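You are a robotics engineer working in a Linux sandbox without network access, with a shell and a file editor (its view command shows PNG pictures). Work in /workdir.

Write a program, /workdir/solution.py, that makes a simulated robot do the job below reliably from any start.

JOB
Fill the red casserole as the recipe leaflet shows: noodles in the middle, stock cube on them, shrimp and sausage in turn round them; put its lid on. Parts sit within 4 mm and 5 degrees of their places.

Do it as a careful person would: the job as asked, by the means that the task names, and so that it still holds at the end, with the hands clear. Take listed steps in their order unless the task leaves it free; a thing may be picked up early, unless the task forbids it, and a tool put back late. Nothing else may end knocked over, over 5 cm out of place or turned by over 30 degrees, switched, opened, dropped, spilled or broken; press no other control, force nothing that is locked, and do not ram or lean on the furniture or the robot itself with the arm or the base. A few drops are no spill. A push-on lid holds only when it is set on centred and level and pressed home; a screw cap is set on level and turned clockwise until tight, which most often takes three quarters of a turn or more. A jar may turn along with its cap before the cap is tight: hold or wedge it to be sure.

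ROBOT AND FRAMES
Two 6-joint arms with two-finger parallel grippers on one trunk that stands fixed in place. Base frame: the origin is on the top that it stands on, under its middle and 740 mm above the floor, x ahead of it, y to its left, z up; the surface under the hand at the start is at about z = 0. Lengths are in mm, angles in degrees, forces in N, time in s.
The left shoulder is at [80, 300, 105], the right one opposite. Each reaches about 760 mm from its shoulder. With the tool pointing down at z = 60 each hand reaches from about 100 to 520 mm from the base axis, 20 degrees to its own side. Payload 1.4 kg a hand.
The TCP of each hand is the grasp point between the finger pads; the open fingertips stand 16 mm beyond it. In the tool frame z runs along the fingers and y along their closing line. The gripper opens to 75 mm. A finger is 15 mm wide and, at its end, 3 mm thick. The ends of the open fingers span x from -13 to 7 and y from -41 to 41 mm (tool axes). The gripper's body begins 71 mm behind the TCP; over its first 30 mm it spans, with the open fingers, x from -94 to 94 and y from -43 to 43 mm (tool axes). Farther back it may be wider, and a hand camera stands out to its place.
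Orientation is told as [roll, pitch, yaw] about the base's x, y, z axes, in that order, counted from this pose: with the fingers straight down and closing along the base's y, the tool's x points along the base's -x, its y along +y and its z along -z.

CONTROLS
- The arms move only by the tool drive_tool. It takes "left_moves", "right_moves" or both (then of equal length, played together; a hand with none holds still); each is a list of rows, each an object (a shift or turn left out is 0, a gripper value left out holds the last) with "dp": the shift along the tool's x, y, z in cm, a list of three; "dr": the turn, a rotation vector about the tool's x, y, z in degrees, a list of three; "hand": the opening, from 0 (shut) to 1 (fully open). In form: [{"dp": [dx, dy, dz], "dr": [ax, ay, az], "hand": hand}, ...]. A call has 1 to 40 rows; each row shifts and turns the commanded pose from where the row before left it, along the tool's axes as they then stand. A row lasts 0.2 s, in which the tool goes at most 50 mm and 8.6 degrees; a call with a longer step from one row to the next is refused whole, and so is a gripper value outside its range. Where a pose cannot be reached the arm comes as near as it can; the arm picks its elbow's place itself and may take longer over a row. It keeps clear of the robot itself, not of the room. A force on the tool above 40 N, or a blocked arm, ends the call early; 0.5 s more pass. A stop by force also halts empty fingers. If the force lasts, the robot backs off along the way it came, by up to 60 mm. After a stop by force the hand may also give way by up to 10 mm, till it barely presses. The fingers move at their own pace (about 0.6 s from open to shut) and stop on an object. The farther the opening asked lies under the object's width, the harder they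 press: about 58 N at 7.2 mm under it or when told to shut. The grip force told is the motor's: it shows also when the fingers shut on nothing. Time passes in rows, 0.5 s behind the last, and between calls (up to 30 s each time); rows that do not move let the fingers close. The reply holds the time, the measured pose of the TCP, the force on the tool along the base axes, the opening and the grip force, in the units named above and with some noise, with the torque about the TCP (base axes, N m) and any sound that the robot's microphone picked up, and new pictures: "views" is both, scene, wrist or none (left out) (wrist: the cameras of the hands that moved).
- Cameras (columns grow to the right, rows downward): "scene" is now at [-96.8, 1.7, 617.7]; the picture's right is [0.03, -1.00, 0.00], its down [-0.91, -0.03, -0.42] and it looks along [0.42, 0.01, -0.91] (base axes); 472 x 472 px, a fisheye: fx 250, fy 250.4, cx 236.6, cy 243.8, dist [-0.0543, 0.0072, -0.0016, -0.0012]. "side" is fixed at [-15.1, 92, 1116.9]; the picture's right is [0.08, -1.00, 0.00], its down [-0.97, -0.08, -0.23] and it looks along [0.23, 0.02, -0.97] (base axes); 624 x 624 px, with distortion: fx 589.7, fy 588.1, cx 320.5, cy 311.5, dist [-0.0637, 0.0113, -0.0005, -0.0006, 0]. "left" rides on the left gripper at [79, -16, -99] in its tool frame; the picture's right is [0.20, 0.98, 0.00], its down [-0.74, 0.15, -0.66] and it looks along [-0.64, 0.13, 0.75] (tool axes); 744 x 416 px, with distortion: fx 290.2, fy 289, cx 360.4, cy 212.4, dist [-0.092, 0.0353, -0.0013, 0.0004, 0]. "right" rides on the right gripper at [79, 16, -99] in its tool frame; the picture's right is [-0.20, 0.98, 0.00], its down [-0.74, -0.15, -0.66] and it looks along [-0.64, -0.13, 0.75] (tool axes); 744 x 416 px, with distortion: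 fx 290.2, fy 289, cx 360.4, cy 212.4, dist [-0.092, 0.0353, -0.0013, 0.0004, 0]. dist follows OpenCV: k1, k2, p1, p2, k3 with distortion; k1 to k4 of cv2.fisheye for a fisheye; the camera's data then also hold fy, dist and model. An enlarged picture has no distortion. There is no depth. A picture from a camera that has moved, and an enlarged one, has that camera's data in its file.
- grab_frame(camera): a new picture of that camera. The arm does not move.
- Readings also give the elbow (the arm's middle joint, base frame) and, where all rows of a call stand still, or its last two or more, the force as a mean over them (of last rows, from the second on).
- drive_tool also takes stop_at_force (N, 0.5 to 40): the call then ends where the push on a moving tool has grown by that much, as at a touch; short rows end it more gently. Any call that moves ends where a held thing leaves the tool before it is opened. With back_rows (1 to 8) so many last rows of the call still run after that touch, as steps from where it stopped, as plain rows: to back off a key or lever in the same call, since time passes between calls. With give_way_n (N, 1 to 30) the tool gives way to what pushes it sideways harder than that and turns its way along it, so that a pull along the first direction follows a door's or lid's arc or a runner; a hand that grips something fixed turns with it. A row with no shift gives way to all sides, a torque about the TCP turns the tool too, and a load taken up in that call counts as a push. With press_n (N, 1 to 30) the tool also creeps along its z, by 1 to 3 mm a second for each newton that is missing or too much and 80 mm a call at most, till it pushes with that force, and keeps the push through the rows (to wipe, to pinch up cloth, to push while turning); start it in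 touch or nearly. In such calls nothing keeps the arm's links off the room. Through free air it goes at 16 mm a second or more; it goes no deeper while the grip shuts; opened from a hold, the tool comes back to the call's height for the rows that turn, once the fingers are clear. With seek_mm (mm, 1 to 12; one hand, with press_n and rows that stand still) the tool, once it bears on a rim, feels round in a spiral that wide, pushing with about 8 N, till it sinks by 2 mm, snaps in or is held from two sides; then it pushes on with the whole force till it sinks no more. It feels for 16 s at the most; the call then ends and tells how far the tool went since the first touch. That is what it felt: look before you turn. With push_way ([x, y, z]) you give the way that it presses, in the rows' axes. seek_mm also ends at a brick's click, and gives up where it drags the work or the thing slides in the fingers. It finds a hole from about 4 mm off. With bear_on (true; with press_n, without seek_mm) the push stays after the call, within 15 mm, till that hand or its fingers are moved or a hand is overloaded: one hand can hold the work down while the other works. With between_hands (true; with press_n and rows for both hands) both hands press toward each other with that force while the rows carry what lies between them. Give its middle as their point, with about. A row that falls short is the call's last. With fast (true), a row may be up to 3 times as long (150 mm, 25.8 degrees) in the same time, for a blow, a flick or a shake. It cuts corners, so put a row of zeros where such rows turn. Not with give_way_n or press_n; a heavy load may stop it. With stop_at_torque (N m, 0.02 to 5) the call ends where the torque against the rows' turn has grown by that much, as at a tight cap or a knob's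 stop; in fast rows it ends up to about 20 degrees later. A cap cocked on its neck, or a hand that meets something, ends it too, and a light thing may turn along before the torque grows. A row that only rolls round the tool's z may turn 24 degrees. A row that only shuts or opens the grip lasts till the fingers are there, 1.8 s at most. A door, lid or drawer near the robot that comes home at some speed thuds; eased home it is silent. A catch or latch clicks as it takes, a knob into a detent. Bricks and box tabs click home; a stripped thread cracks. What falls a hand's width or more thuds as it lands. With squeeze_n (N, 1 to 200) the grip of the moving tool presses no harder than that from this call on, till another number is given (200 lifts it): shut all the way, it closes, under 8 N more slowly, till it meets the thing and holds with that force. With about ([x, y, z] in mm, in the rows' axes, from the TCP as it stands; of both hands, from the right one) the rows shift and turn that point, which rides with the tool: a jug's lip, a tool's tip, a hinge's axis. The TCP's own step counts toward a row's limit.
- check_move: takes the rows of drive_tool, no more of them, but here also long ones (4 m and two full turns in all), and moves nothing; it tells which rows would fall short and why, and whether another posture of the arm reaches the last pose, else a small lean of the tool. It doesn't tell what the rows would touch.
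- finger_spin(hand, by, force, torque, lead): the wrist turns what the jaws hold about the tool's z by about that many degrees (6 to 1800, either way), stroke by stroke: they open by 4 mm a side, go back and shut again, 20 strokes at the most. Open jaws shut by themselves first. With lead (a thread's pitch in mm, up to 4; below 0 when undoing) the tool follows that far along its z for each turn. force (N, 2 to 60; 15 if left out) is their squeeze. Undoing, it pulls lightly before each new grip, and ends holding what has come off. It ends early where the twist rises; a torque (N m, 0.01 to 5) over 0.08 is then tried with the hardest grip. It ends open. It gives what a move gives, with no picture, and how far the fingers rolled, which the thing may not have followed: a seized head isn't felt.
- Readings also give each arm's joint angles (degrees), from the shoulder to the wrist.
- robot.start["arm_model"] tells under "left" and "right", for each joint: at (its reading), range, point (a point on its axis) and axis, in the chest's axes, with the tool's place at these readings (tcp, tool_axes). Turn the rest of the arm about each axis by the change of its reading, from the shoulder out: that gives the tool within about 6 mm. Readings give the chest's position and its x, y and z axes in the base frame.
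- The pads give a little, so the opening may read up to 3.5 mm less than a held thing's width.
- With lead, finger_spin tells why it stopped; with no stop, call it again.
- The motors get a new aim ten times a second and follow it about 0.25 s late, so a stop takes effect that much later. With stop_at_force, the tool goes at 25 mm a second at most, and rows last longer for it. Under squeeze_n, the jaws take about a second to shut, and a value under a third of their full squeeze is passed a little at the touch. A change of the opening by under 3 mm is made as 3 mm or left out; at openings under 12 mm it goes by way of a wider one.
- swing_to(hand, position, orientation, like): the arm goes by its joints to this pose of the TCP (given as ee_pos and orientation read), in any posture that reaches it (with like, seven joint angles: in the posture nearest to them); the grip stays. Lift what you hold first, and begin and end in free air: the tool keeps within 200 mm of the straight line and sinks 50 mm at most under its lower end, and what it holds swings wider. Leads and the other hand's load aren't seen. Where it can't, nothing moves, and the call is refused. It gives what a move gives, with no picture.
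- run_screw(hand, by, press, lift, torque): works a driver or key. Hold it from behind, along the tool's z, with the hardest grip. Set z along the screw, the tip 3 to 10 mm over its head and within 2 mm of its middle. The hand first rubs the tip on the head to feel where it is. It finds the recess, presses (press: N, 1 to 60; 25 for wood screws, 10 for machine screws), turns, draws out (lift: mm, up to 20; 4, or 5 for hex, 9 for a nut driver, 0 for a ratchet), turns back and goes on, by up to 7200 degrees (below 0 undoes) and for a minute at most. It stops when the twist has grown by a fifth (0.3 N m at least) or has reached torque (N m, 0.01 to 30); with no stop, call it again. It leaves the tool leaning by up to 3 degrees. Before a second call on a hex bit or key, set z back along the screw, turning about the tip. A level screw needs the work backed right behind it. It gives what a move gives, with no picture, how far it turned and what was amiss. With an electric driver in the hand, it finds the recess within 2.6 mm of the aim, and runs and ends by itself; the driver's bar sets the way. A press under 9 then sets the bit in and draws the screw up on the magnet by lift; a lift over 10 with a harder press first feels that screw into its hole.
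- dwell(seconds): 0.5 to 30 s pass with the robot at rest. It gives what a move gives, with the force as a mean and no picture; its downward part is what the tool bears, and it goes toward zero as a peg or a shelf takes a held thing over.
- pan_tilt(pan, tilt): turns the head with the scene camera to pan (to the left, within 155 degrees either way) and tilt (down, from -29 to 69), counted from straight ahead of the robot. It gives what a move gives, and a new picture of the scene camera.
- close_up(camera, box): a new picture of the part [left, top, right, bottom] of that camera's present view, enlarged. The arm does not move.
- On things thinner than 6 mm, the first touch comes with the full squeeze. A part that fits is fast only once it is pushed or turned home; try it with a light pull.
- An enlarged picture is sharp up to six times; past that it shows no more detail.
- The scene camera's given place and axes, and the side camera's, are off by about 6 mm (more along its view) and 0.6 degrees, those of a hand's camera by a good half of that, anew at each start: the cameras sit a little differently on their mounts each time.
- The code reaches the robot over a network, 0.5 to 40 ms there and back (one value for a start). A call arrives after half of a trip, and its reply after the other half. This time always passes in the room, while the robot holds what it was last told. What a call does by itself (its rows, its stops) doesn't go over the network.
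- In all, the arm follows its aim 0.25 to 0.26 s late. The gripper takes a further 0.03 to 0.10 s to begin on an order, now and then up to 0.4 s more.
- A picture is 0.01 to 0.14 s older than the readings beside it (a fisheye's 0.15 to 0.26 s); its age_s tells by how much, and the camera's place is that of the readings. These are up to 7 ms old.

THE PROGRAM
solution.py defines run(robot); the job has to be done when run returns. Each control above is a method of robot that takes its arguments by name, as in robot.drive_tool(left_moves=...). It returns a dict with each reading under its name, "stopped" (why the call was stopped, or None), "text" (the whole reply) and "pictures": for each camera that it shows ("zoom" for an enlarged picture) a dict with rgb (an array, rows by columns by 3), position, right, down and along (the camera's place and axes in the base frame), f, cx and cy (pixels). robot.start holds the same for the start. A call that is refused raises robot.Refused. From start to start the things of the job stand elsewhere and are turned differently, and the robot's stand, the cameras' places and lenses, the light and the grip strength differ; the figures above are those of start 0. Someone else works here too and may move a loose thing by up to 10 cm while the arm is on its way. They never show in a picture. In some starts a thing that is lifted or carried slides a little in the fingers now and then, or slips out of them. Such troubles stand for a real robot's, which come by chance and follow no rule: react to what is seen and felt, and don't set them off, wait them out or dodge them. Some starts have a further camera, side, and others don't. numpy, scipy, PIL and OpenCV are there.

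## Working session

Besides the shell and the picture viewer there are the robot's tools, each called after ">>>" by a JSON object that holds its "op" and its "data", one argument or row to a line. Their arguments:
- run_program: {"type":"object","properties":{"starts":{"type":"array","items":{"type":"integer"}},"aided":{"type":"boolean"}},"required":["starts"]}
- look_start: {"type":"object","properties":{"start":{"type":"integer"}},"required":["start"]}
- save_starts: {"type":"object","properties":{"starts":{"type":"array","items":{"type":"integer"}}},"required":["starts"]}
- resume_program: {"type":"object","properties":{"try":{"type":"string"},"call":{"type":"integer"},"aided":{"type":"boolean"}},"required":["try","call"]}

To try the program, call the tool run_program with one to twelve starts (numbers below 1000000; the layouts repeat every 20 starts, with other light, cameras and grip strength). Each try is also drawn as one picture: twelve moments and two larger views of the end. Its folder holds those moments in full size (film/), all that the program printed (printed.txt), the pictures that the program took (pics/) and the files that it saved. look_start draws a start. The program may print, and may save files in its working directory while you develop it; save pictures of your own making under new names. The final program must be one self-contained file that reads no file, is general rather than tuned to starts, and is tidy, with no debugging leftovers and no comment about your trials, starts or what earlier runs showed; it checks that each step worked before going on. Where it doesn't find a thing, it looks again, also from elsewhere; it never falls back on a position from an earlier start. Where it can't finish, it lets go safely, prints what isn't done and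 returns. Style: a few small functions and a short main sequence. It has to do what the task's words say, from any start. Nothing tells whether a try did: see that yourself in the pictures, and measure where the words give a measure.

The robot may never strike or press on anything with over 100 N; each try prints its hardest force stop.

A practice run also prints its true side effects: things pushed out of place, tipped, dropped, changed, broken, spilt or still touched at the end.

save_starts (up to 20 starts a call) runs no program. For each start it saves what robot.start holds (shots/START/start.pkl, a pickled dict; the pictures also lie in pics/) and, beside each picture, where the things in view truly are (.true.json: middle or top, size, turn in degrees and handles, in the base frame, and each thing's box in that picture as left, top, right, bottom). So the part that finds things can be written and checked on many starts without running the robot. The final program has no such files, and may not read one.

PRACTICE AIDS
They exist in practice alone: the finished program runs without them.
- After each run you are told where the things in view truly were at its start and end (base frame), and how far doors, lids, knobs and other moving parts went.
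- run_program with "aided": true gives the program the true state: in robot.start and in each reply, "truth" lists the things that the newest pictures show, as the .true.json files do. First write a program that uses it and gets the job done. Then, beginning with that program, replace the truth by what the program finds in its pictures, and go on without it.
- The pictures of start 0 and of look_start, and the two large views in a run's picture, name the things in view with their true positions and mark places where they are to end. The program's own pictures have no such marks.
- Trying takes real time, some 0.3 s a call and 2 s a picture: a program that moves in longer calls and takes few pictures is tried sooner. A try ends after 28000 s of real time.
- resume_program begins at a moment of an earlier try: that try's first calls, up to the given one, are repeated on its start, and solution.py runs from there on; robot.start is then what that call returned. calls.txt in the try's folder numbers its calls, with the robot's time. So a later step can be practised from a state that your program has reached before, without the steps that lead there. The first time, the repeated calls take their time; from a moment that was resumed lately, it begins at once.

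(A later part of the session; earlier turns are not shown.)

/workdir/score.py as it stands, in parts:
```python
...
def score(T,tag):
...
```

>>> {"op": "run_program", "data": {
  "starts": [200,201,202,203,204,205,206,207,208,209,210,211]
}}

```text
start 200: the program ran to its end; ended at 1543 s after 1042 calls; force stops 0; side effects: none; picture: runs/034_start200/film.png
truly, at the start (base frame, mm): red casserole middle [271.0, 150.0, 34.0], turned -90.0 degrees; boiled shrimp middle [155.0, -26.0, 16.0], turned -69.0 degrees; smoked sausage chunk middle [89.0, -162.0, 17.0], turned -84.0 degrees; boiled shrimp middle [121.0, -96.0, 16.0], turned 137.0 degrees; smoked sausage chunk middle [212.0, -174.0, 23.0], turned -115.0 degrees; boiled shrimp middle [211.0, -24.0, 16.0], turned 91.0 degrees; smoked sausage chunk middle [311.0, -167.0, 23.0], turned 121.0 degrees; boiled shrimp middle [215.0, -99.0, 16.0], turned 171.0 degrees; smoked sausage chunk middle [273.0, -97.0, 23.0], turned -4.0 degrees; half noodle block middle [571.0, -150.0, 12.0], turned 147.0 degrees; half noodle block middle [363.0, -69.0, 21.0], turned -111.0 degrees; stock cube middle [365.0, -204.0, 11.0], turned 9.0 degrees; casserole lid middle [247.0, 407.0, 29.0], turned 87.0 degrees; three-armed spreader middle [369.0, -285.0, 14.0], turned -90.0 degrees; steel skewer middle [383.0, -407.0, 70.0], turned -90.0 degrees; green pepper square middle [277.0, -316.0, 11.0], turned -81.0 degrees
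truly, at the end (base frame, mm): red casserole middle [271.0, 150.0, 34.0], turned -90.0 degrees; boiled shrimp middle [193.0, 124.0, 12.0], turned 86.0 degrees; smoked sausage chunk middle [200.0, 180.0, 19.0], turned -169.0 degrees; boiled shrimp middle [299.0, 75.0, 12.0], turned 176.0 degrees; smoked sausage chunk middle [300.0, 220.0, 19.0], turned -16.0 degrees; boiled shrimp middle [243.0, 227.0, 12.0], turned -5.0 degrees; smoked sausage chunk middle [243.0, 80.0, 19.0], turned 91.0 degrees; boiled shrimp middle [346.0, 177.0, 12.0], turned -96.0 degrees; smoked sausage chunk middle [342.0, 122.0, 19.0], turned -130.0 degrees; half noodle block middle [270.0, 174.0, 17.0], turned 94.0 degrees; half noodle block middle [269.0, 125.0, 17.0], turned -89.0 degrees; stock cube middle [272.0, 150.0, 39.0], turned 0.0 degrees; casserole lid middle [271.0, 151.0, 89.0], turned 29.0 degrees; steel skewer middle [383.0, -407.0, 70.0], turned -90.0 degrees; steel skewer middle [382.0, -452.0, 70.0], turned -90.0 degrees; steel skewer middle [382.0, -494.0, 70.0], turned -90.0 degrees
Looking again: the noodle block is not where it was
Looking again: the right hand does not get down
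The casserole is filled and its lid is on.

start 201: the program ran to its end; ended at 1402 s after 1009 calls; force stops 0; side effects: none; picture: runs/034_start201/film.png
truly, at the start (base frame, mm): red casserole middle [262.0, 102.0, 34.0], turned -92.0 degrees; boiled shrimp middle [123.0, -67.0, 16.0], turned -131.0 degrees; smoked sausage chunk middle [114.0, -202.0, 23.0], turned -20.0 degrees; boiled shrimp middle [150.0, -149.0, 16.0], turned 8.0 degrees; smoked sausage chunk middle [210.0, -220.0, 23.0], turned -42.0 degrees; boiled shrimp middle [214.0, -86.0, 16.0], turned 88.0 degrees; smoked sausage chunk middle [442.0, -235.0, 14.0], turned 156.0 degrees; boiled shrimp middle [210.0, -147.0, 16.0], turned -95.0 degrees; smoked sausage chunk middle [308.0, -213.0, 23.0], turned -177.0 degrees; half noodle block middle [293.0, -116.0, 21.0], turned -5.0 degrees; half noodle block middle [375.0, -118.0, 21.0], turned 1.0 degrees; stock cube middle [482.0, -177.0, 10.0], turned 177.0 degrees; casserole lid middle [307.0, 358.0, 29.0], turned -92.0 degrees; three-armed spreader middle [369.0, -335.0, 14.0], turned -90.0 degrees; green pepper square middle [277.0, -304.0, 11.0], turned -90.0 degrees; steel skewer middle [383.0, -457.0, 70.0], turned -90.0 degrees
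truly, at the end (base frame, mm): red casserole middle [262.0, 102.0, 34.0], turned -92.0 degrees; boiled shrimp middle [185.0, 76.0, 12.0], turned 82.0 degrees; smoked sausage chunk middle [230.0, 32.0, 19.0], turned 58.0 degrees; boiled shrimp middle [285.0, 26.0, 12.0], turned 175.0 degrees; smoked sausage chunk middle [331.0, 70.0, 19.0], turned -142.0 degrees; boiled shrimp middle [237.0, 178.0, 12.0], turned -6.0 degrees; smoked sausage chunk middle [192.0, 136.0, 19.0], turned 102.0 degrees; boiled shrimp middle [338.0, 127.0, 12.0], turned -98.0 degrees; smoked sausage chunk middle [292.0, 171.0, 19.0], turned 168.0 degrees; half noodle block middle [260.0, 78.0, 17.0], turned -95.0 degrees; half noodle block middle [264.0, 124.0, 17.0], turned -95.0 degrees; stock cube middle [260.0, 102.0, 39.0], turned -91.0 degrees; casserole lid middle [261.0, 102.0, 89.0], turned -152.0 degrees; steel skewer middle [383.0, -457.0, 70.0], turned -90.0 degrees; steel skewer middle [382.0, -502.0, 70.0], turned -90.0 degrees; green pepper square middle [215.0, -366.0, 11.0], turned -99.0 degrees
Looking again: the left arm was stopped: stopped in row 10 (left hand): the held thing left the tool; the commanded pose is now the measured one
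Looking again: the sausage is not where it was
The casserole is filled and its lid is on.

start 202: the program ran to its end; ended at 1302 s after 895 calls; force stops 0; side effects: none; picture: runs/034_start202/film.png
truly, at the start (base frame, mm): red casserole middle [371.0, 150.0, 34.0], turned -90.0 degrees; boiled shrimp middle [260.0, -5.0, 16.0], turned -146.0 degrees; smoked sausage chunk middle [240.0, -59.0, 23.0], turned -89.0 degrees; boiled shrimp middle [412.0, -147.0, 16.0], turned 133.0 degrees; smoked sausage chunk middle [324.0, -165.0, 23.0], turned -40.0 degrees; boiled shrimp middle [324.0, -31.0, 16.0], turned 90.0 degrees; smoked sausage chunk middle [664.0, -184.0, 14.0], turned -123.0 degrees; boiled shrimp middle [326.0, -106.0, 16.0], turned 170.0 degrees; smoked sausage chunk middle [614.0, -68.0, 14.0], turned 61.0 degrees; half noodle block middle [404.0, -58.0, 21.0], turned -3.0 degrees; half noodle block middle [486.0, -58.0, 21.0], turned 3.0 degrees; stock cube middle [481.0, -189.0, 19.0], turned 160.0 degrees; casserole lid middle [382.0, 401.0, 29.0], turned -89.0 degrees; green pepper square middle [377.0, -316.0, 11.0], turned -81.0 degrees; green pepper square middle [377.0, -254.0, 11.0], turned -90.0 degrees; small wooden board middle [376.0, -285.0, 3.0], turned -90.0 degrees
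truly, at the end (base frame, mm): red casserole middle [371.0, 150.0, 34.0], turned -90.0 degrees; boiled shrimp middle [397.0, 73.0, 12.0], turned 175.0 degrees; smoked sausage chunk middle [442.0, 121.0, 19.0], turned -60.0 degrees; boiled shrimp middle [447.0, 177.0, 12.0], turned -96.0 degrees; smoked sausage chunk middle [340.0, 79.0, 19.0], turned -100.0 degrees; boiled shrimp middle [343.0, 227.0, 12.0], turned -5.0 degrees; smoked sausage chunk middle [302.0, 181.0, 19.0], turned 2.0 degrees; boiled shrimp middle [294.0, 124.0, 12.0], turned 85.0 degrees; smoked sausage chunk middle [399.0, 219.0, 19.0], turned 107.0 degrees; half noodle block middle [372.0, 171.0, 17.0], turned 89.0 degrees; half noodle block middle [371.0, 125.0, 17.0], turned -91.0 degrees; stock cube middle [370.0, 149.0, 39.0], turned -90.0 degrees; casserole lid middle [369.0, 150.0, 89.0], turned -135.0 degrees; sausage round middle [253.0, -316.0, 17.0], turned -90.0 degrees; skewer stand middle [331.0, -450.0, 78.0], turned -90.0 degrees; green pepper square middle [315.0, -316.0, 11.0], turned -99.0 degrees
Looking again: the sausage is out of reach
Looking again: the casserole is not where it was
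Looking again: the sausage is out of reach
The casserole is filled and its lid is on.

start 203: the program ran to its end; ended at 1335 s after 934 calls; force stops 0; side effects: none; picture: runs/034_start203/film.png
truly, at the start (base frame, mm): red casserole middle [249.0, 39.0, 34.0], turned -90.0 degrees; boiled shrimp middle [120.0, -128.0, 14.0], turned -79.0 degrees; smoked sausage chunk middle [151.0, -282.0, 23.0], turned 28.0 degrees; boiled shrimp middle [129.0, -199.0, 16.0], turned -64.0 degrees; smoked sausage chunk middle [224.0, -265.0, 23.0], turned -40.0 degrees; boiled shrimp middle [224.0, -131.0, 16.0], turned 90.0 degrees; smoked sausage chunk middle [214.0, -203.0, 23.0], turned 36.0 degrees; boiled shrimp middle [542.0, -242.0, 7.0], turned 30.0 degrees; smoked sausage chunk middle [342.0, -269.0, 23.0], turned 1.0 degrees; half noodle block middle [304.0, -158.0, 21.0], turned -3.0 degrees; half noodle block middle [385.0, -145.0, 21.0], turned -172.0 degrees; stock cube middle [480.0, -270.0, 10.0], turned 9.0 degrees; casserole lid middle [280.0, 294.0, 29.0], turned -86.0 degrees; three-armed spreader middle [369.0, -385.0, 14.0], turned -90.0 degrees; green pepper square middle [277.0, -354.0, 11.0], turned -90.0 degrees; small wooden board middle [276.0, -385.0, 3.0], turned -90.0 degrees
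truly, at the end (base frame, mm): red casserole middle [249.0, 39.0, 34.0], turned -90.0 degrees; boiled shrimp middle [221.0, 115.0, 12.0], turned -5.0 degrees; smoked sausage chunk middle [219.0, -32.0, 19.0], turned -142.0 degrees; boiled shrimp middle [276.0, -37.0, 12.0], turned 175.0 degrees; smoked sausage chunk middle [178.0, 69.0, 19.0], turned -179.0 degrees; boiled shrimp middle [173.0, 13.0, 12.0], turned 87.0 degrees; smoked sausage chunk middle [277.0, 111.0, 19.0], turned 143.0 degrees; boiled shrimp middle [323.0, 66.0, 12.0], turned -96.0 degrees; smoked sausage chunk middle [320.0, 10.0, 19.0], turned 44.0 degrees; half noodle block middle [247.0, 14.0, 17.0], turned -90.0 degrees; half noodle block middle [247.0, 63.0, 17.0], turned 92.0 degrees; stock cube middle [248.0, 40.0, 39.0], turned 90.0 degrees; casserole lid middle [249.0, 39.0, 89.0], turned -148.0 degrees; pepper jar middle [231.0, 475.0, 40.0], turned -65.0 degrees; cayenne jar middle [151.0, 475.0, 40.0], turned -90.0 degrees; sausage round middle [215.0, -354.0, 17.0], turned -81.0 degrees
Looking again: the fingers have no room beside the shrimp
Looking again: the left hand does not get down
The casserole is filled and its lid is on.

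start 204: the program ran to its end; ended at 1533 s after 1094 calls; force stops 0; side effects: none; picture: runs/034_start204/film.png
truly, at the start (base frame, mm): red casserole middle [371.0, 50.0, 34.0], turned -90.0 degrees; boiled shrimp middle [214.0, -110.0, 12.0], turned 120.0 degrees; smoked sausage chunk middle [269.0, -274.0, 23.0], turned 86.0 degrees; boiled shrimp middle [213.0, -189.0, 12.0], turned -2.0 degrees; smoked sausage chunk middle [355.0, -265.0, 23.0], turned -160.0 degrees; boiled shrimp middle [324.0, -131.0, 16.0], turned 90.0 degrees; smoked sausage chunk middle [310.0, -194.0, 23.0], turned -1.0 degrees; boiled shrimp middle [597.0, -211.0, 7.0], turned -117.0 degrees; smoked sausage chunk middle [667.0, -259.0, 14.0], turned -6.0 degrees; half noodle block middle [396.0, -173.0, 21.0], turned 7.0 degrees; half noodle block middle [486.0, -158.0, 21.0], turned 3.0 degrees; stock cube middle [613.0, -272.0, 10.0], turned 11.0 degrees; casserole lid middle [407.0, 297.0, 29.0], turned -87.0 degrees; green pepper square middle [377.0, -354.0, 11.0], turned -90.0 degrees; sausage round middle [315.0, -354.0, 17.0], turned -81.0 degrees; small wooden board middle [376.0, -385.0, 3.0], turned -90.0 degrees
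truly, at the end (base frame, mm): red casserole middle [371.0, 50.0, 34.0], turned -90.0 degrees; boiled shrimp middle [400.0, -28.0, 12.0], turned 176.0 degrees; smoked sausage chunk middle [300.0, 81.0, 19.0], turned 75.0 degrees; boiled shrimp middle [448.0, 77.0, 12.0], turned -96.0 degrees; smoked sausage chunk middle [400.0, 121.0, 19.0], turned -21.0 degrees; boiled shrimp middle [293.0, 24.0, 12.0], turned 86.0 degrees; smoked sausage chunk middle [442.0, 22.0, 19.0], turned -103.0 degrees; boiled shrimp middle [345.0, 127.0, 12.0], turned -4.0 degrees; smoked sausage chunk middle [344.0, -20.0, 19.0], turned -56.0 degrees; half noodle block middle [369.0, 26.0, 17.0], turned -90.0 degrees; half noodle block middle [371.0, 73.0, 17.0], turned -88.0 degrees; stock cube middle [369.0, 50.0, 39.0], turned 0.0 degrees; casserole lid middle [369.0, 51.0, 89.0], turned -117.0 degrees; cayenne jar middle [251.0, 475.0, 40.0], turned -90.0 degrees; sausage round middle [253.0, -416.0, 17.0], turned -90.0 degrees; sausage round middle [253.0, -354.0, 17.0], turned -99.0 degrees
Looking again: the right arm was stopped: stopped in row 6 (right hand): the held thing left the tool; the commanded pose is now the measured one
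The casserole is filled and its lid is on.

start 205: the program ran to its end; ended at 2370 s after 1637 calls; force stops 0; side effects: none; picture: runs/034_start205/film.png
truly, at the start (base frame, mm): red casserole middle [313.0, 150.0, 34.0], turned -93.0 degrees; boiled shrimp middle [174.0, -18.0, 16.0], turned -124.0 degrees; smoked sausage chunk middle [163.0, -202.0, 18.0], turned 8.0 degrees; boiled shrimp middle [546.0, -139.0, 7.0], turned -165.0 degrees; smoked sausage chunk middle [243.0, -182.0, 23.0], turned 69.0 degrees; boiled shrimp middle [264.0, -25.0, 16.0], turned 90.0 degrees; smoked sausage chunk middle [330.0, -159.0, 23.0], turned 10.0 degrees; boiled shrimp middle [266.0, -100.0, 16.0], turned 170.0 degrees; smoked sausage chunk middle [386.0, -181.0, 23.0], turned 177.0 degrees; half noodle block middle [344.0, -52.0, 21.0], turned -3.0 degrees; half noodle block middle [426.0, -52.0, 21.0], turned 3.0 degrees; stock cube middle [479.0, -195.0, 14.0], turned -164.0 degrees; casserole lid middle [366.0, 398.0, 29.0], turned -90.0 degrees; three-armed spreader middle [419.0, -285.0, 14.0], turned -90.0 degrees; steel skewer middle [433.0, -407.0, 70.0], turned -90.0 degrees; green pepper square middle [327.0, -316.0, 11.0], turned -81.0 degrees
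truly, at the end (base frame, mm): red casserole middle [313.0, 149.0, 34.0], turned -93.0 degrees; boiled shrimp middle [236.0, 127.0, 12.0], turned 82.0 degrees; smoked sausage chunk middle [282.0, 82.0, 19.0], turned 101.0 degrees; boiled shrimp middle [335.0, 71.0, 12.0], turned 173.0 degrees; smoked sausage chunk middle [243.0, 183.0, 19.0], turned -148.0 degrees; boiled shrimp middle [289.0, 228.0, 12.0], turned -7.0 degrees; smoked sausage chunk middle [383.0, 117.0, 19.0], turned -93.0 degrees; boiled shrimp middle [392.0, 173.0, 12.0], turned -99.0 degrees; smoked sausage chunk middle [344.0, 220.0, 19.0], turned -75.0 degrees; half noodle block middle [313.0, 173.0, 17.0], turned 88.0 degrees; half noodle block middle [311.0, 124.0, 17.0], turned -95.0 degrees; stock cube middle [312.0, 148.0, 39.0], turned -92.0 degrees; casserole lid middle [313.0, 150.0, 89.0], turned -143.0 degrees; skewer stand middle [281.0, -450.0, 78.0], turned -90.0 degrees; sausage round middle [203.0, -316.0, 17.0], turned -90.0 degrees; steel skewer middle [433.0, -407.0, 70.0], turned -90.0 degrees
Looking again: the right arm was stopped: stopped in row 10 (right hand): the held thing left the tool; the commanded pose is now the measured one
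Looking again: the right arm was stopped: it fell short
While clearing away: the right arm was stopped: stopped in row 24 (right hand): the held thing left the tool; the commanded pose is now the measured one
Looking again: the left arm was stopped: stopped in row 12 (left hand): the held thing left the tool; the commanded pose is now the measured one
Looking again: the fingers have no room beside the sausage
Looking again: the left arm has no free way
Looking again: the left hand does not get down
Looking again: the left hand does not get down
Looking again: the shrimp sits too badly in the fingers
Looking again: the shrimp sits too badly in the fingers
Looking again: the right arm was stopped: stopped in row 9 (right hand): the held thing left the tool; the commanded pose is now the measured one
The casserole is filled and its lid is on.

start 206: the program ran to its end; ended at 1601 s after 1183 calls; force stops 0; side effects: none; picture: runs/034_start206/film.png
truly, at the start (base frame, mm): red casserole middle [367.0, -54.0, 34.0], turned -91.0 degrees; boiled shrimp middle [259.0, -205.0, 16.0], turned 91.0 degrees; smoked sausage chunk middle [258.0, -365.0, 23.0], turned -90.0 degrees; boiled shrimp middle [262.0, -295.0, 16.0], turned 10.0 degrees; smoked sausage chunk middle [324.0, -365.0, 23.0], turned -40.0 degrees; boiled shrimp middle [324.0, -231.0, 16.0], turned 90.0 degrees; smoked sausage chunk middle [390.0, -392.0, 23.0], turned 64.0 degrees; boiled shrimp middle [326.0, -306.0, 16.0], turned 170.0 degrees; smoked sausage chunk middle [460.0, -346.0, 23.0], turned -72.0 degrees; half noodle block middle [415.0, -238.0, 21.0], turned -6.0 degrees; half noodle block middle [486.0, -258.0, 21.0], turned 3.0 degrees; stock cube middle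 [523.0, -347.0, 19.0], turned 15.0 degrees; casserole lid middle [410.0, 193.0, 29.0], turned -90.0 degrees; white prep board middle [376.0, -293.0, 5.0], turned -90.0 degrees; pepper jar middle [331.0, 375.0, 40.0], turned -65.0 degrees; cayenne jar middle [251.0, 375.0, 40.0], turned -90.0 degrees
truly, at the end (base frame, mm): red casserole middle [367.0, -54.0, 34.0], turned -91.0 degrees; boiled shrimp middle [341.0, 23.0, 12.0], turned -4.0 degrees; smoked sausage chunk middle [338.0, -124.0, 19.0], turned 44.0 degrees; boiled shrimp middle [393.0, -130.0, 12.0], turned 176.0 degrees; smoked sausage chunk middle [396.0, 19.0, 19.0], turned 101.0 degrees; boiled shrimp middle [292.0, -79.0, 12.0], turned 85.0 degrees; smoked sausage chunk middle [296.0, -25.0, 19.0], turned 99.0 degrees; boiled shrimp middle [444.0, -26.0, 12.0], turned -98.0 degrees; smoked sausage chunk middle [436.0, -83.0, 19.0], turned -46.0 degrees; half noodle block middle [368.0, -77.0, 17.0], turned -95.0 degrees; half noodle block middle [367.0, -30.0, 17.0], turned 85.0 degrees; stock cube middle [368.0, -55.0, 39.0], turned -2.0 degrees; casserole lid middle [368.0, -56.0, 89.0], turned -120.0 degrees; cayenne jar middle [251.0, 375.0, 40.0], turned -90.0 degrees; garlic jar middle [251.0, 450.0, 40.0], turned -90.0 degrees; pepper jar middle [331.0, 375.0, 40.0], turned -65.0 degrees
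Looking again: the shrimp is not where it was
The casserole is filled and its lid is on.

start 207: the program ran to its end; ended at 1552 s after 1080 calls; force stops 0; side effects: none; picture: runs/034_start207/film.png
truly, at the start (base frame, mm): red casserole middle [375.0, 137.0, 34.0], turned -91.0 degrees; boiled shrimp middle [267.0, -33.0, 16.0], turned -70.0 degrees; smoked sausage chunk middle [269.0, -149.0, 23.0], turned 92.0 degrees; boiled shrimp middle [405.0, -198.0, 14.0], turned -104.0 degrees; smoked sausage chunk middle [209.0, -192.0, 17.0], turned -158.0 degrees; boiled shrimp middle [324.0, -31.0, 16.0], turned 90.0 degrees; smoked sausage chunk middle [460.0, -139.0, 23.0], turned 100.0 degrees; boiled shrimp middle [340.0, -95.0, 16.0], turned -117.0 degrees; smoked sausage chunk middle [580.0, -155.0, 14.0], turned -38.0 degrees; half noodle block middle [404.0, -58.0, 21.0], turned -3.0 degrees; half noodle block middle [486.0, -58.0, 21.0], turned 3.0 degrees; stock cube middle [451.0, -191.0, 19.0], turned 45.0 degrees; casserole lid middle [378.0, 401.0, 29.0], turned -94.0 degrees; green pepper square middle [377.0, -316.0, 11.0], turned -81.0 degrees; green pepper square middle [377.0, -254.0, 11.0], turned -90.0 degrees; small wooden board middle [376.0, -285.0, 3.0], turned -90.0 degrees
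truly, at the end (base frame, mm): red casserole middle [375.0, 137.0, 34.0], turned -91.0 degrees; boiled shrimp middle [349.0, 213.0, 12.0], turned -6.0 degrees; smoked sausage chunk middle [445.0, 108.0, 19.0], turned 97.0 degrees; boiled shrimp middle [452.0, 162.0, 12.0], turned -95.0 degrees; smoked sausage chunk middle [345.0, 65.0, 19.0], turned -162.0 degrees; boiled shrimp middle [298.0, 110.0, 12.0], turned 84.0 degrees; smoked sausage chunk middle [405.0, 209.0, 19.0], turned 146.0 degrees; boiled shrimp middle [402.0, 62.0, 12.0], turned 174.0 degrees; smoked sausage chunk middle [304.0, 164.0, 19.0], turned 115.0 degrees; half noodle block middle [373.0, 161.0, 17.0], turned 91.0 degrees; half noodle block middle [375.0, 113.0, 17.0], turned -87.0 degrees; stock cube middle [374.0, 137.0, 39.0], turned 89.0 degrees; casserole lid middle [373.0, 137.0, 89.0], turned -139.0 degrees; sausage round middle [253.0, -316.0, 17.0], turned -90.0 degrees; skewer stand middle [331.0, -450.0, 78.0], turned -90.0 degrees; cayenne jar middle [251.0, 575.0, 40.0], turned -90.0 degrees
Looking again: the right hand does not get down
The casserole is filled and its lid is on.

start 208: the program ran to its end; ended at 1290 s after 883 calls; force stops 0; side effects: none; picture: runs/034_start208/film.png
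truly, at the start (base frame, mm): red casserole middle [271.0, 150.0, 34.0], turned -90.0 degrees; boiled shrimp middle [167.0, -33.0, 16.0], turned -70.0 degrees; smoked sausage chunk middle [110.0, -167.0, 18.0], turned -107.0 degrees; boiled shrimp middle [162.0, -95.0, 16.0], turned 10.0 degrees; smoked sausage chunk middle [233.0, -132.0, 23.0], turned 77.0 degrees; boiled shrimp middle [224.0, -31.0, 16.0], turned 90.0 degrees; smoked sausage chunk middle [524.0, -158.0, 14.0], turned -28.0 degrees; boiled shrimp middle [465.0, -126.0, 7.0], turned -107.0 degrees; smoked sausage chunk middle [379.0, -179.0, 23.0], turned -151.0 degrees; half noodle block middle [304.0, -58.0, 21.0], turned -3.0 degrees; half noodle block middle [390.0, -29.0, 21.0], turned 20.0 degrees; stock cube middle [217.0, -192.0, 19.0], turned -88.0 degrees; casserole lid middle [285.0, 406.0, 29.0], turned -88.0 degrees; three-armed spreader middle [369.0, -285.0, 14.0], turned -90.0 degrees; steel skewer middle [383.0, -407.0, 70.0], turned -90.0 degrees; green pepper square middle [277.0, -316.0, 11.0], turned -81.0 degrees
truly, at the end (base frame, mm): red casserole middle [271.0, 150.0, 34.0], turned -90.0 degrees; boiled shrimp middle [243.0, 227.0, 12.0], turned -3.0 degrees; smoked sausage chunk middle [198.0, 179.0, 19.0], turned -165.0 degrees; boiled shrimp middle [348.0, 177.0, 12.0], turned -95.0 degrees; smoked sausage chunk middle [299.0, 222.0, 19.0], turned 135.0 degrees; boiled shrimp middle [193.0, 125.0, 12.0], turned 85.0 degrees; smoked sausage chunk middle [342.0, 120.0, 19.0], turned -13.0 degrees; boiled shrimp middle [298.0, 75.0, 12.0], turned 171.0 degrees; smoked sausage chunk middle [242.0, 79.0, 19.0], turned 165.0 degrees; half noodle block middle [272.0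, 127.0, 17.0], turned 90.0 degrees; half noodle block middle [271.0, 175.0, 17.0], turned 88.0 degrees; stock cube middle [272.0, 149.0, 39.0], turned -179.0 degrees; casserole lid middle [271.0, 150.0, 89.0], turned -149.0 degrees; steel skewer middle [383.0, -407.0, 70.0], turned -90.0 degrees; steel skewer middle [382.0, -452.0, 70.0], turned -90.0 degrees; steel skewer middle [382.0, -494.0, 70.0], turned -90.0 degrees
Looking again: the sausage is not where it was
The casserole is filled and its lid is on.

start 209: the program ran to its end; ended at 1126 s after 794 calls; force stops 0; side effects: none; picture: runs/034_start209/film.png
truly, at the start (base frame, mm): red casserole middle [352.0, 247.0, 34.0], turned -90.0 degrees; boiled shrimp middle [229.0, 60.0, 16.0], turned 167.0 degrees; smoked sausage chunk middle [220.0, -91.0, 23.0], turned -93.0 degrees; boiled shrimp middle [250.0, -1.0, 16.0], turned 10.0 degrees; smoked sausage chunk middle [312.0, -71.0, 23.0], turned -40.0 degrees; boiled shrimp middle [311.0, 63.0, 16.0], turned 90.0 degrees; smoked sausage chunk middle [410.0, -83.0, 23.0], turned 11.0 degrees; boiled shrimp middle [314.0, -12.0, 16.0], turned 170.0 degrees; smoked sausage chunk middle [477.0, -65.0, 23.0], turned -16.0 degrees; half noodle block middle [392.0, 37.0, 21.0], turned -3.0 degrees; half noodle block middle [474.0, 37.0, 21.0], turned 3.0 degrees; stock cube middle [650.0, 8.0, 10.0], turned 155.0 degrees; casserole lid middle [352.0, 508.0, 29.0], turned -91.0 degrees; steel skewer middle [483.0, -307.0, 70.0], turned -90.0 degrees; steel skewer middle [482.0, -352.0, 70.0], turned -90.0 degrees; green pepper square middle [377.0, -216.0, 11.0], turned -81.0 degrees
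truly, at the end (base frame, mm): red casserole middle [352.0, 247.0, 34.0], turned -90.0 degrees; boiled shrimp middle [430.0, 273.0, 12.0], turned -95.0 degrees; smoked sausage chunk middle [383.0, 319.0, 19.0], turned 119.0 degrees; boiled shrimp middle [275.0, 217.0, 12.0], turned 86.0 degrees; smoked sausage chunk middle [425.0, 218.0, 19.0], turned -26.0 degrees; boiled shrimp middle [326.0, 322.0, 12.0], turned -5.0 degrees; smoked sausage chunk middle [324.0, 176.0, 19.0], turned -8.0 degrees; boiled shrimp middle [381.0, 170.0, 12.0], turned 175.0 degrees; smoked sausage chunk middle [282.0, 273.0, 19.0], turned -89.0 degrees; half noodle block middle [352.0, 269.0, 17.0], turned 91.0 degrees; half noodle block middle [353.0, 222.0, 17.0], turned 91.0 degrees; stock cube middle [352.0, 245.0, 39.0], turned -180.0 degrees; casserole lid middle [352.0, 247.0, 89.0], turned -136.0 degrees; curled shrimp middle [256.0, -485.0, 13.0], turned -99.0 degrees; curled shrimp middle [312.0, -485.0, 13.0], turned 119.0 degrees; skewer stand middle [331.0, -350.0, 78.0], turned -90.0 degrees
The casserole is filled and its lid is on.

start 210: the program ran to its end; ended at 1513 s after 1110 calls; force stops 0; side effects: none; picture: runs/034_start210/film.png
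truly, at the start (base frame, mm): red casserole middle [297.0, 0.0, 34.0], turned -87.0 degrees; boiled shrimp middle [190.0, -168.0, 16.0], turned 112.0 degrees; smoked sausage chunk middle [397.0, -286.0, 23.0], turned 1.0 degrees; boiled shrimp middle [211.0, -247.0, 16.0], turned 12.0 degrees; smoked sausage chunk middle [298.0, -262.0, 23.0], turned 91.0 degrees; boiled shrimp middle [271.0, -182.0, 16.0], turned 92.0 degrees; smoked sausage chunk middle [468.0, -300.0, 23.0], turned 76.0 degrees; boiled shrimp middle [609.0, -235.0, 7.0], turned -172.0 degrees; smoked sausage chunk middle [340.0, -313.0, 23.0], turned 3.0 degrees; half noodle block middle [352.0, -206.0, 21.0], turned -1.0 degrees; half noodle block middle [434.0, -204.0, 21.0], turned 5.0 degrees; stock cube middle [592.0, -340.0, 10.0], turned -80.0 degrees; casserole lid middle [301.0, 262.0, 29.0], turned 3.0 degrees; white prep board middle [325.0, -242.0, 5.0], turned -88.0 degrees; green pepper square middle [327.0, -404.0, 11.0], turned -90.0 degrees; three-armed spreader middle [419.0, -435.0, 14.0], turned -90.0 degrees
truly, at the end (base frame, mm): red casserole middle [297.0, 0.0, 34.0], turned -87.0 degrees; boiled shrimp middle [330.0, -75.0, 12.0], turned 177.0 degrees; smoked sausage chunk middle [225.0, 26.0, 19.0], turned 48.0 degrees; boiled shrimp middle [267.0, 74.0, 12.0], turned 0.0 degrees; smoked sausage chunk middle [323.0, 72.0, 19.0], turned -110.0 degrees; boiled shrimp middle [222.0, -30.0, 12.0], turned 89.0 degrees; smoked sausage chunk middle [273.0, -72.0, 19.0], turned -46.0 degrees; boiled shrimp middle [373.0, 31.0, 12.0], turned -94.0 degrees; smoked sausage chunk middle [368.0, -24.0, 19.0], turned 62.0 degrees; half noodle block middle [298.0, -24.0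, 17.0], turned -86.0 degrees; half noodle block middle [298.0, 25.0, 17.0], turned 93.0 degrees; stock cube middle [296.0, 1.0, 39.0], turned 2.0 degrees; casserole lid middle [296.0, -2.0, 89.0], turned -47.0 degrees; pepper jar middle [281.0, 425.0, 40.0], turned -65.0 degrees; cayenne jar middle [201.0, 425.0, 40.0], turned -90.0 degrees; paprika jar middle [281.0, 500.0, 40.0], turned -115.0 degrees
Looking again: the right hand does not get down
The casserole is filled and its lid is on.

start 211: the program ran to its end; ended at 1398 s after 955 calls; force stops 0; side effects: none; picture: runs/034_start211/film.png
truly, at the start (base frame, mm): red casserole middle [377.0, 105.0, 34.0], turned -91.0 degrees; boiled shrimp middle [212.0, -54.0, 11.0], turned 118.0 degrees; smoked sausage chunk middle [267.0, -195.0, 23.0], turned 178.0 degrees; boiled shrimp middle [262.0, -145.0, 16.0], turned 10.0 degrees; smoked sausage chunk middle [255.0, -265.0, 19.0], turned -86.0 degrees; boiled shrimp middle [324.0, -81.0, 16.0], turned 90.0 degrees; smoked sausage chunk middle [434.0, -214.0, 23.0], turned -161.0 degrees; boiled shrimp middle [577.0, -165.0, 7.0], turned -89.0 degrees; smoked sausage chunk middle [329.0, -151.0, 23.0], turned -179.0 degrees; half noodle block middle [404.0, -108.0, 21.0], turned -3.0 degrees; half noodle block middle [486.0, -108.0, 21.0], turned 3.0 degrees; stock cube middle [569.0, -229.0, 10.0], turned 78.0 degrees; casserole lid middle [413.0, 361.0, 29.0], turned -88.0 degrees; green pepper square middle [377.0, -304.0, 11.0], turned -90.0 degrees; small wooden board middle [376.0, -335.0, 3.0], turned -90.0 degrees; three-armed spreader middle [469.0, -335.0, 14.0], turned -90.0 degrees
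truly, at the end (base frame, mm): red casserole middle [296.0, 105.0, 34.0], turned -92.0 degrees; boiled shrimp middle [374.0, 130.0, 12.0], turned -98.0 degrees; smoked sausage chunk middle [325.0, 175.0, 19.0], turned 163.0 degrees; boiled shrimp middle [320.0, 29.0, 12.0], turned 175.0 degrees; smoked sausage chunk middle [264.0, 35.0, 19.0], turned -50.0 degrees; boiled shrimp middle [218.0, 81.0, 12.0], turned 85.0 degrees; smoked sausage chunk middle [225.0, 137.0, 19.0], turned -107.0 degrees; boiled shrimp middle [272.0, 180.0, 12.0], turned -7.0 degrees; smoked sausage chunk middle [366.0, 72.0, 19.0], turned -166.0 degrees; half noodle block middle [293.0, 80.0, 17.0], turned -91.0 degrees; half noodle block middle [299.0, 130.0, 17.0], turned -91.0 degrees; stock cube middle [295.0, 105.0, 39.0], turned 179.0 degrees; casserole lid middle [294.0, 104.0, 89.0], turned -136.0 degrees; sausage round middle [253.0, -366.0, 17.0], turned -90.0 degrees; cayenne jar middle [251.0, 525.0, 40.0], turned -90.0 degrees; sausage round middle [253.0, -304.0, 17.0], turned -99.0 degrees
Looking again: the fingers have no room beside the shrimp
Looking again: the fingers have no room beside the shrimp
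Looking again: the fingers have no room beside the shrimp
Looking again: the fingers have no room beside the shrimp
Looking again: the fingers have no room beside the shrimp
Looking again: the right hand does not get down
The casserole is filled and its lid is on.
```

```bash
cd /workdir; ls runs/034_start200; cat runs/034_start200/printed.txt | cut -c1-200; ls runs/034_start200/film; head -3 runs/034_start200/calls.txt | cut -c1-200
cat > st.py <<'E'
import sys,re
from score import *
N=dict(P='red casserole',h='boiled shrimp',a='smoked sausage chunk',n='half noodle block',c='stock cube',L='casserole lid')
for l in sys.stdin:
    if not l.strip(): continue
    tag,*rest=l.split(';');T=[]
    for name,r in zip('PhahahahanncL',rest):
        x,y,z,yaw=map(float,r.split());T.append(dict(name=N[name],centre=np.array([x,y,z]),yaw=yaw,tilt=0))
    score(T,tag)
E
python3 st.py <<'E'
200;271 150 34 -90;193 124 12 86;200 180 19 0;299 75 12 176;300 220 19 0;243 227 12 -5;243 80 19 0;346 177 12 -96;342 122 19 0;270 174 17 94;269 125 17 -89;272 150 39 0;271 151 89 0
201;262 102 34 -92;185 76 12 82;230 32 19 0;285 26 12 175;331 70 19 0;237 178 12 -6;192 136 19 0;338 127 12 -98;292 171 19 0;260 78 17 -95;264 124 17 -95;260 102 39 -91;261 102 89 0
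202;371 150 34 -90;397 73 12 175;442 121 19 0;447 177 12 -96;340 79 19 0;343 227 12 -5;302 181 19 0;294 124 12 85;399 219 19 0;372 171 17 89;371 125 17 -91;370 149 39 -90;369 150 89 0
203;249 39 34 -90;221 115 12 -5;219 -32 19 0;276 -37 12 175;178 69 19 0;173 13 12 87;277 111 19 0;323 66 12 -96;320 10 19 0;247 14 17 -90;247 63 17 92;248 40 39 90;249 39 89 0
204;371 50 34 -90;400 -28 12 176;300 81 19 0;448 77 12 -96;400 121 19 0;293 24 12 86;442 22 19 0;345 127 12 -4;344 -20 19 0;369 26 17 -90;371 73 17 -88;369 50 39 0;369 51 89 0
205;313 149 34 -93;236 127 12 82;282 82 19 0;335 71 12 173;243 183 19 0;289 228 12 -7;383 117 19 0;392 173 12 -99;344 220 19 0;313 173 17 88;311 124 17 -95;312 148 39 -92;313 150 89 0
206;367 -54 34 -91;341 23 12 -4;338 -124 19 0;393 -130 12 176;396 19 19 0;292 -79 12 85;296 -25 19 0;444 -26 12 -98;436 -83 19 0;368 -77 17 -95;367 -30 17 85;368 -55 39 -2;368 -56 89 0
207;375 137 34 -91;349 213 12 -6;445 108 19 0;452 162 12 -95;345 65 19 0;298 110 12 84;405 209 19 0;402 62 12 174;304 164 19 0;373 161 17 91;375 113 17 -87;374 137 39 89;373 137 89 0
208;271 150 34 -90;243 227 12 -3;198 179 19 0;348 177 12 -95;299 222 19 0;193 125 12 85;342 120 19 0;298 75 12 171;242 79 19 0;272 127 17 90;271 175 17 88;272 149 39 -179;271 150 89 0
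209;352 247 34 -90;430 273 12 -95;383 319 19 0;275 217 12 86;425 218 19 0;326 322 12 -5;324 176 19 0;381 170 12 175;282 273 19 0;352 269 17 91;353 222 17 91;352 245 39 -180;352 247 89 0
210;297 0 34 -87;330 -75 12 177;225 26 19 0;267 74 12 0;323 72 19 0;222 -30 12 89;273 -72 19 0;373 31 12 -94;368 -24 19 0;298 -24 17 -86;298 25 17 93;296 1 39 2;296 -2 89 0
211;296 105 34 -92;374 130 12 -98;325 175 19 0;320 29 12 175;264 35 19 0;218 81 12 85;225 137 19 0;272 180 12 -7;366 72 19 0;293 80 17 -91;299 130 17 -91;295 105 39 179;294 104 89 0
E
```

```text
calls.txt
film
film.png
pics
printed.txt
solution.py
Looking again: the noodle block is not where it was
Looking again: the right hand does not get down
The casserole is filled and its lid is on.
00_0s.png
01_46s.png
02_90s.png
03_149s.png
04_244s.png
05_379s.png
06_527s.png
07_725s.png
08_901s.png
09_1119s.png
10_1311s.png
11_1543s.png
1 3.4 s drive_tool
2 6.7 s drive_tool
3 7.9 s pan_tilt
200 no2.3/1 no1.0/4 sh1.3/0 sh1.1/1 sh2.0/2 sh1.6/2 sa1.3 sa1.0 sa0.7 sa1.6 st1.0/0 lid1.0 z89 t0
201 no1.2/-3 no2.1/-3 sh1.3/0 sh1.3/2 sh1.6/0 sh1.9/3 sa1.0 sa2.0 sa2.2 sa0.2 st2.0/1 lid1.0 z89 t0
202 no1.2/-1 no3.0/-1 sh0.3/0 sh1.1/1 sh1.3/1 sh1.3/1 sa0.3 sa2.4 sa2.6 sa1.7 st1.4/0 lid2.0 z89 t0
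203 no2.3/0 no2.0/2 sh2.3/0 sh0.9/1 sh1.1/3 sh0.3/1 sa0.3 sa1.6 sa0.7 sa0.7 st1.4/0 lid0.0 z89 t0
204 no2.0/0 no0.8/2 sh0.7/0 sh1.3/2 sh2.0/2 sh2.5/2 sa1.3 sa0.3 sa1.7 sa2.5 st2.0/0 lid2.2 z89 t0
205 no1.4/-2 no1.3/1 sh1.7/0 sh1.7/2 sh1.2/1 sh1.1/2 sa1.2 sa2.6 sa1.2 sa3.1 st1.4/1 lid1.0 z89 t0
206 no1.6/-4 no0.5/-4 sh2.2/-1 sh0.3/3 sh1.9/2 sh0.8/3 sa2.1 sa3.0 sa1.6 sa1.6 st1.4/-1 lid2.2 z89 t0
207 no0.5/4 no2.4/2 sh0.8/2 sh0.8/1 sh1.3/1 sh2.2/1 sa1.6 sa1.6 sa3.6 sa1.6 st1.0/0 lid2.0 z89 t0
208 no1.3/0 no1.2/-2 sh0.7/1 sh1.1/3 sh2.7/1 sh1.3/-3 sa0.7 sa1.6 sa2.0 sa0.3 st1.4/1 lid0.0 z89 t0
209 no1.6/1 no1.8/1 sh2.0/1 sh1.7/1 sh3.0/2 sh2.0/1 sa2.0 sa2.0 sa3.4 sa1.3 st2.0/0 lid0.0 z89 t0
210 no0.3/1 no2.6/0 sh1.2/-1 sh1.3/3 sh1.1/2 sh2.0/0 sa2.1 sa0.6 sa0.6 sa1.6 st1.4/-1 lid2.2 z89 t0
211 no2.5/1 no2.5/1 sh1.0/0 sh2.2/1 sh0.9/3 sh1.3/3 sa1.2 sa2.8 sa1.1 sa0.2 st1.0/1 lid2.2 z89 t0
```

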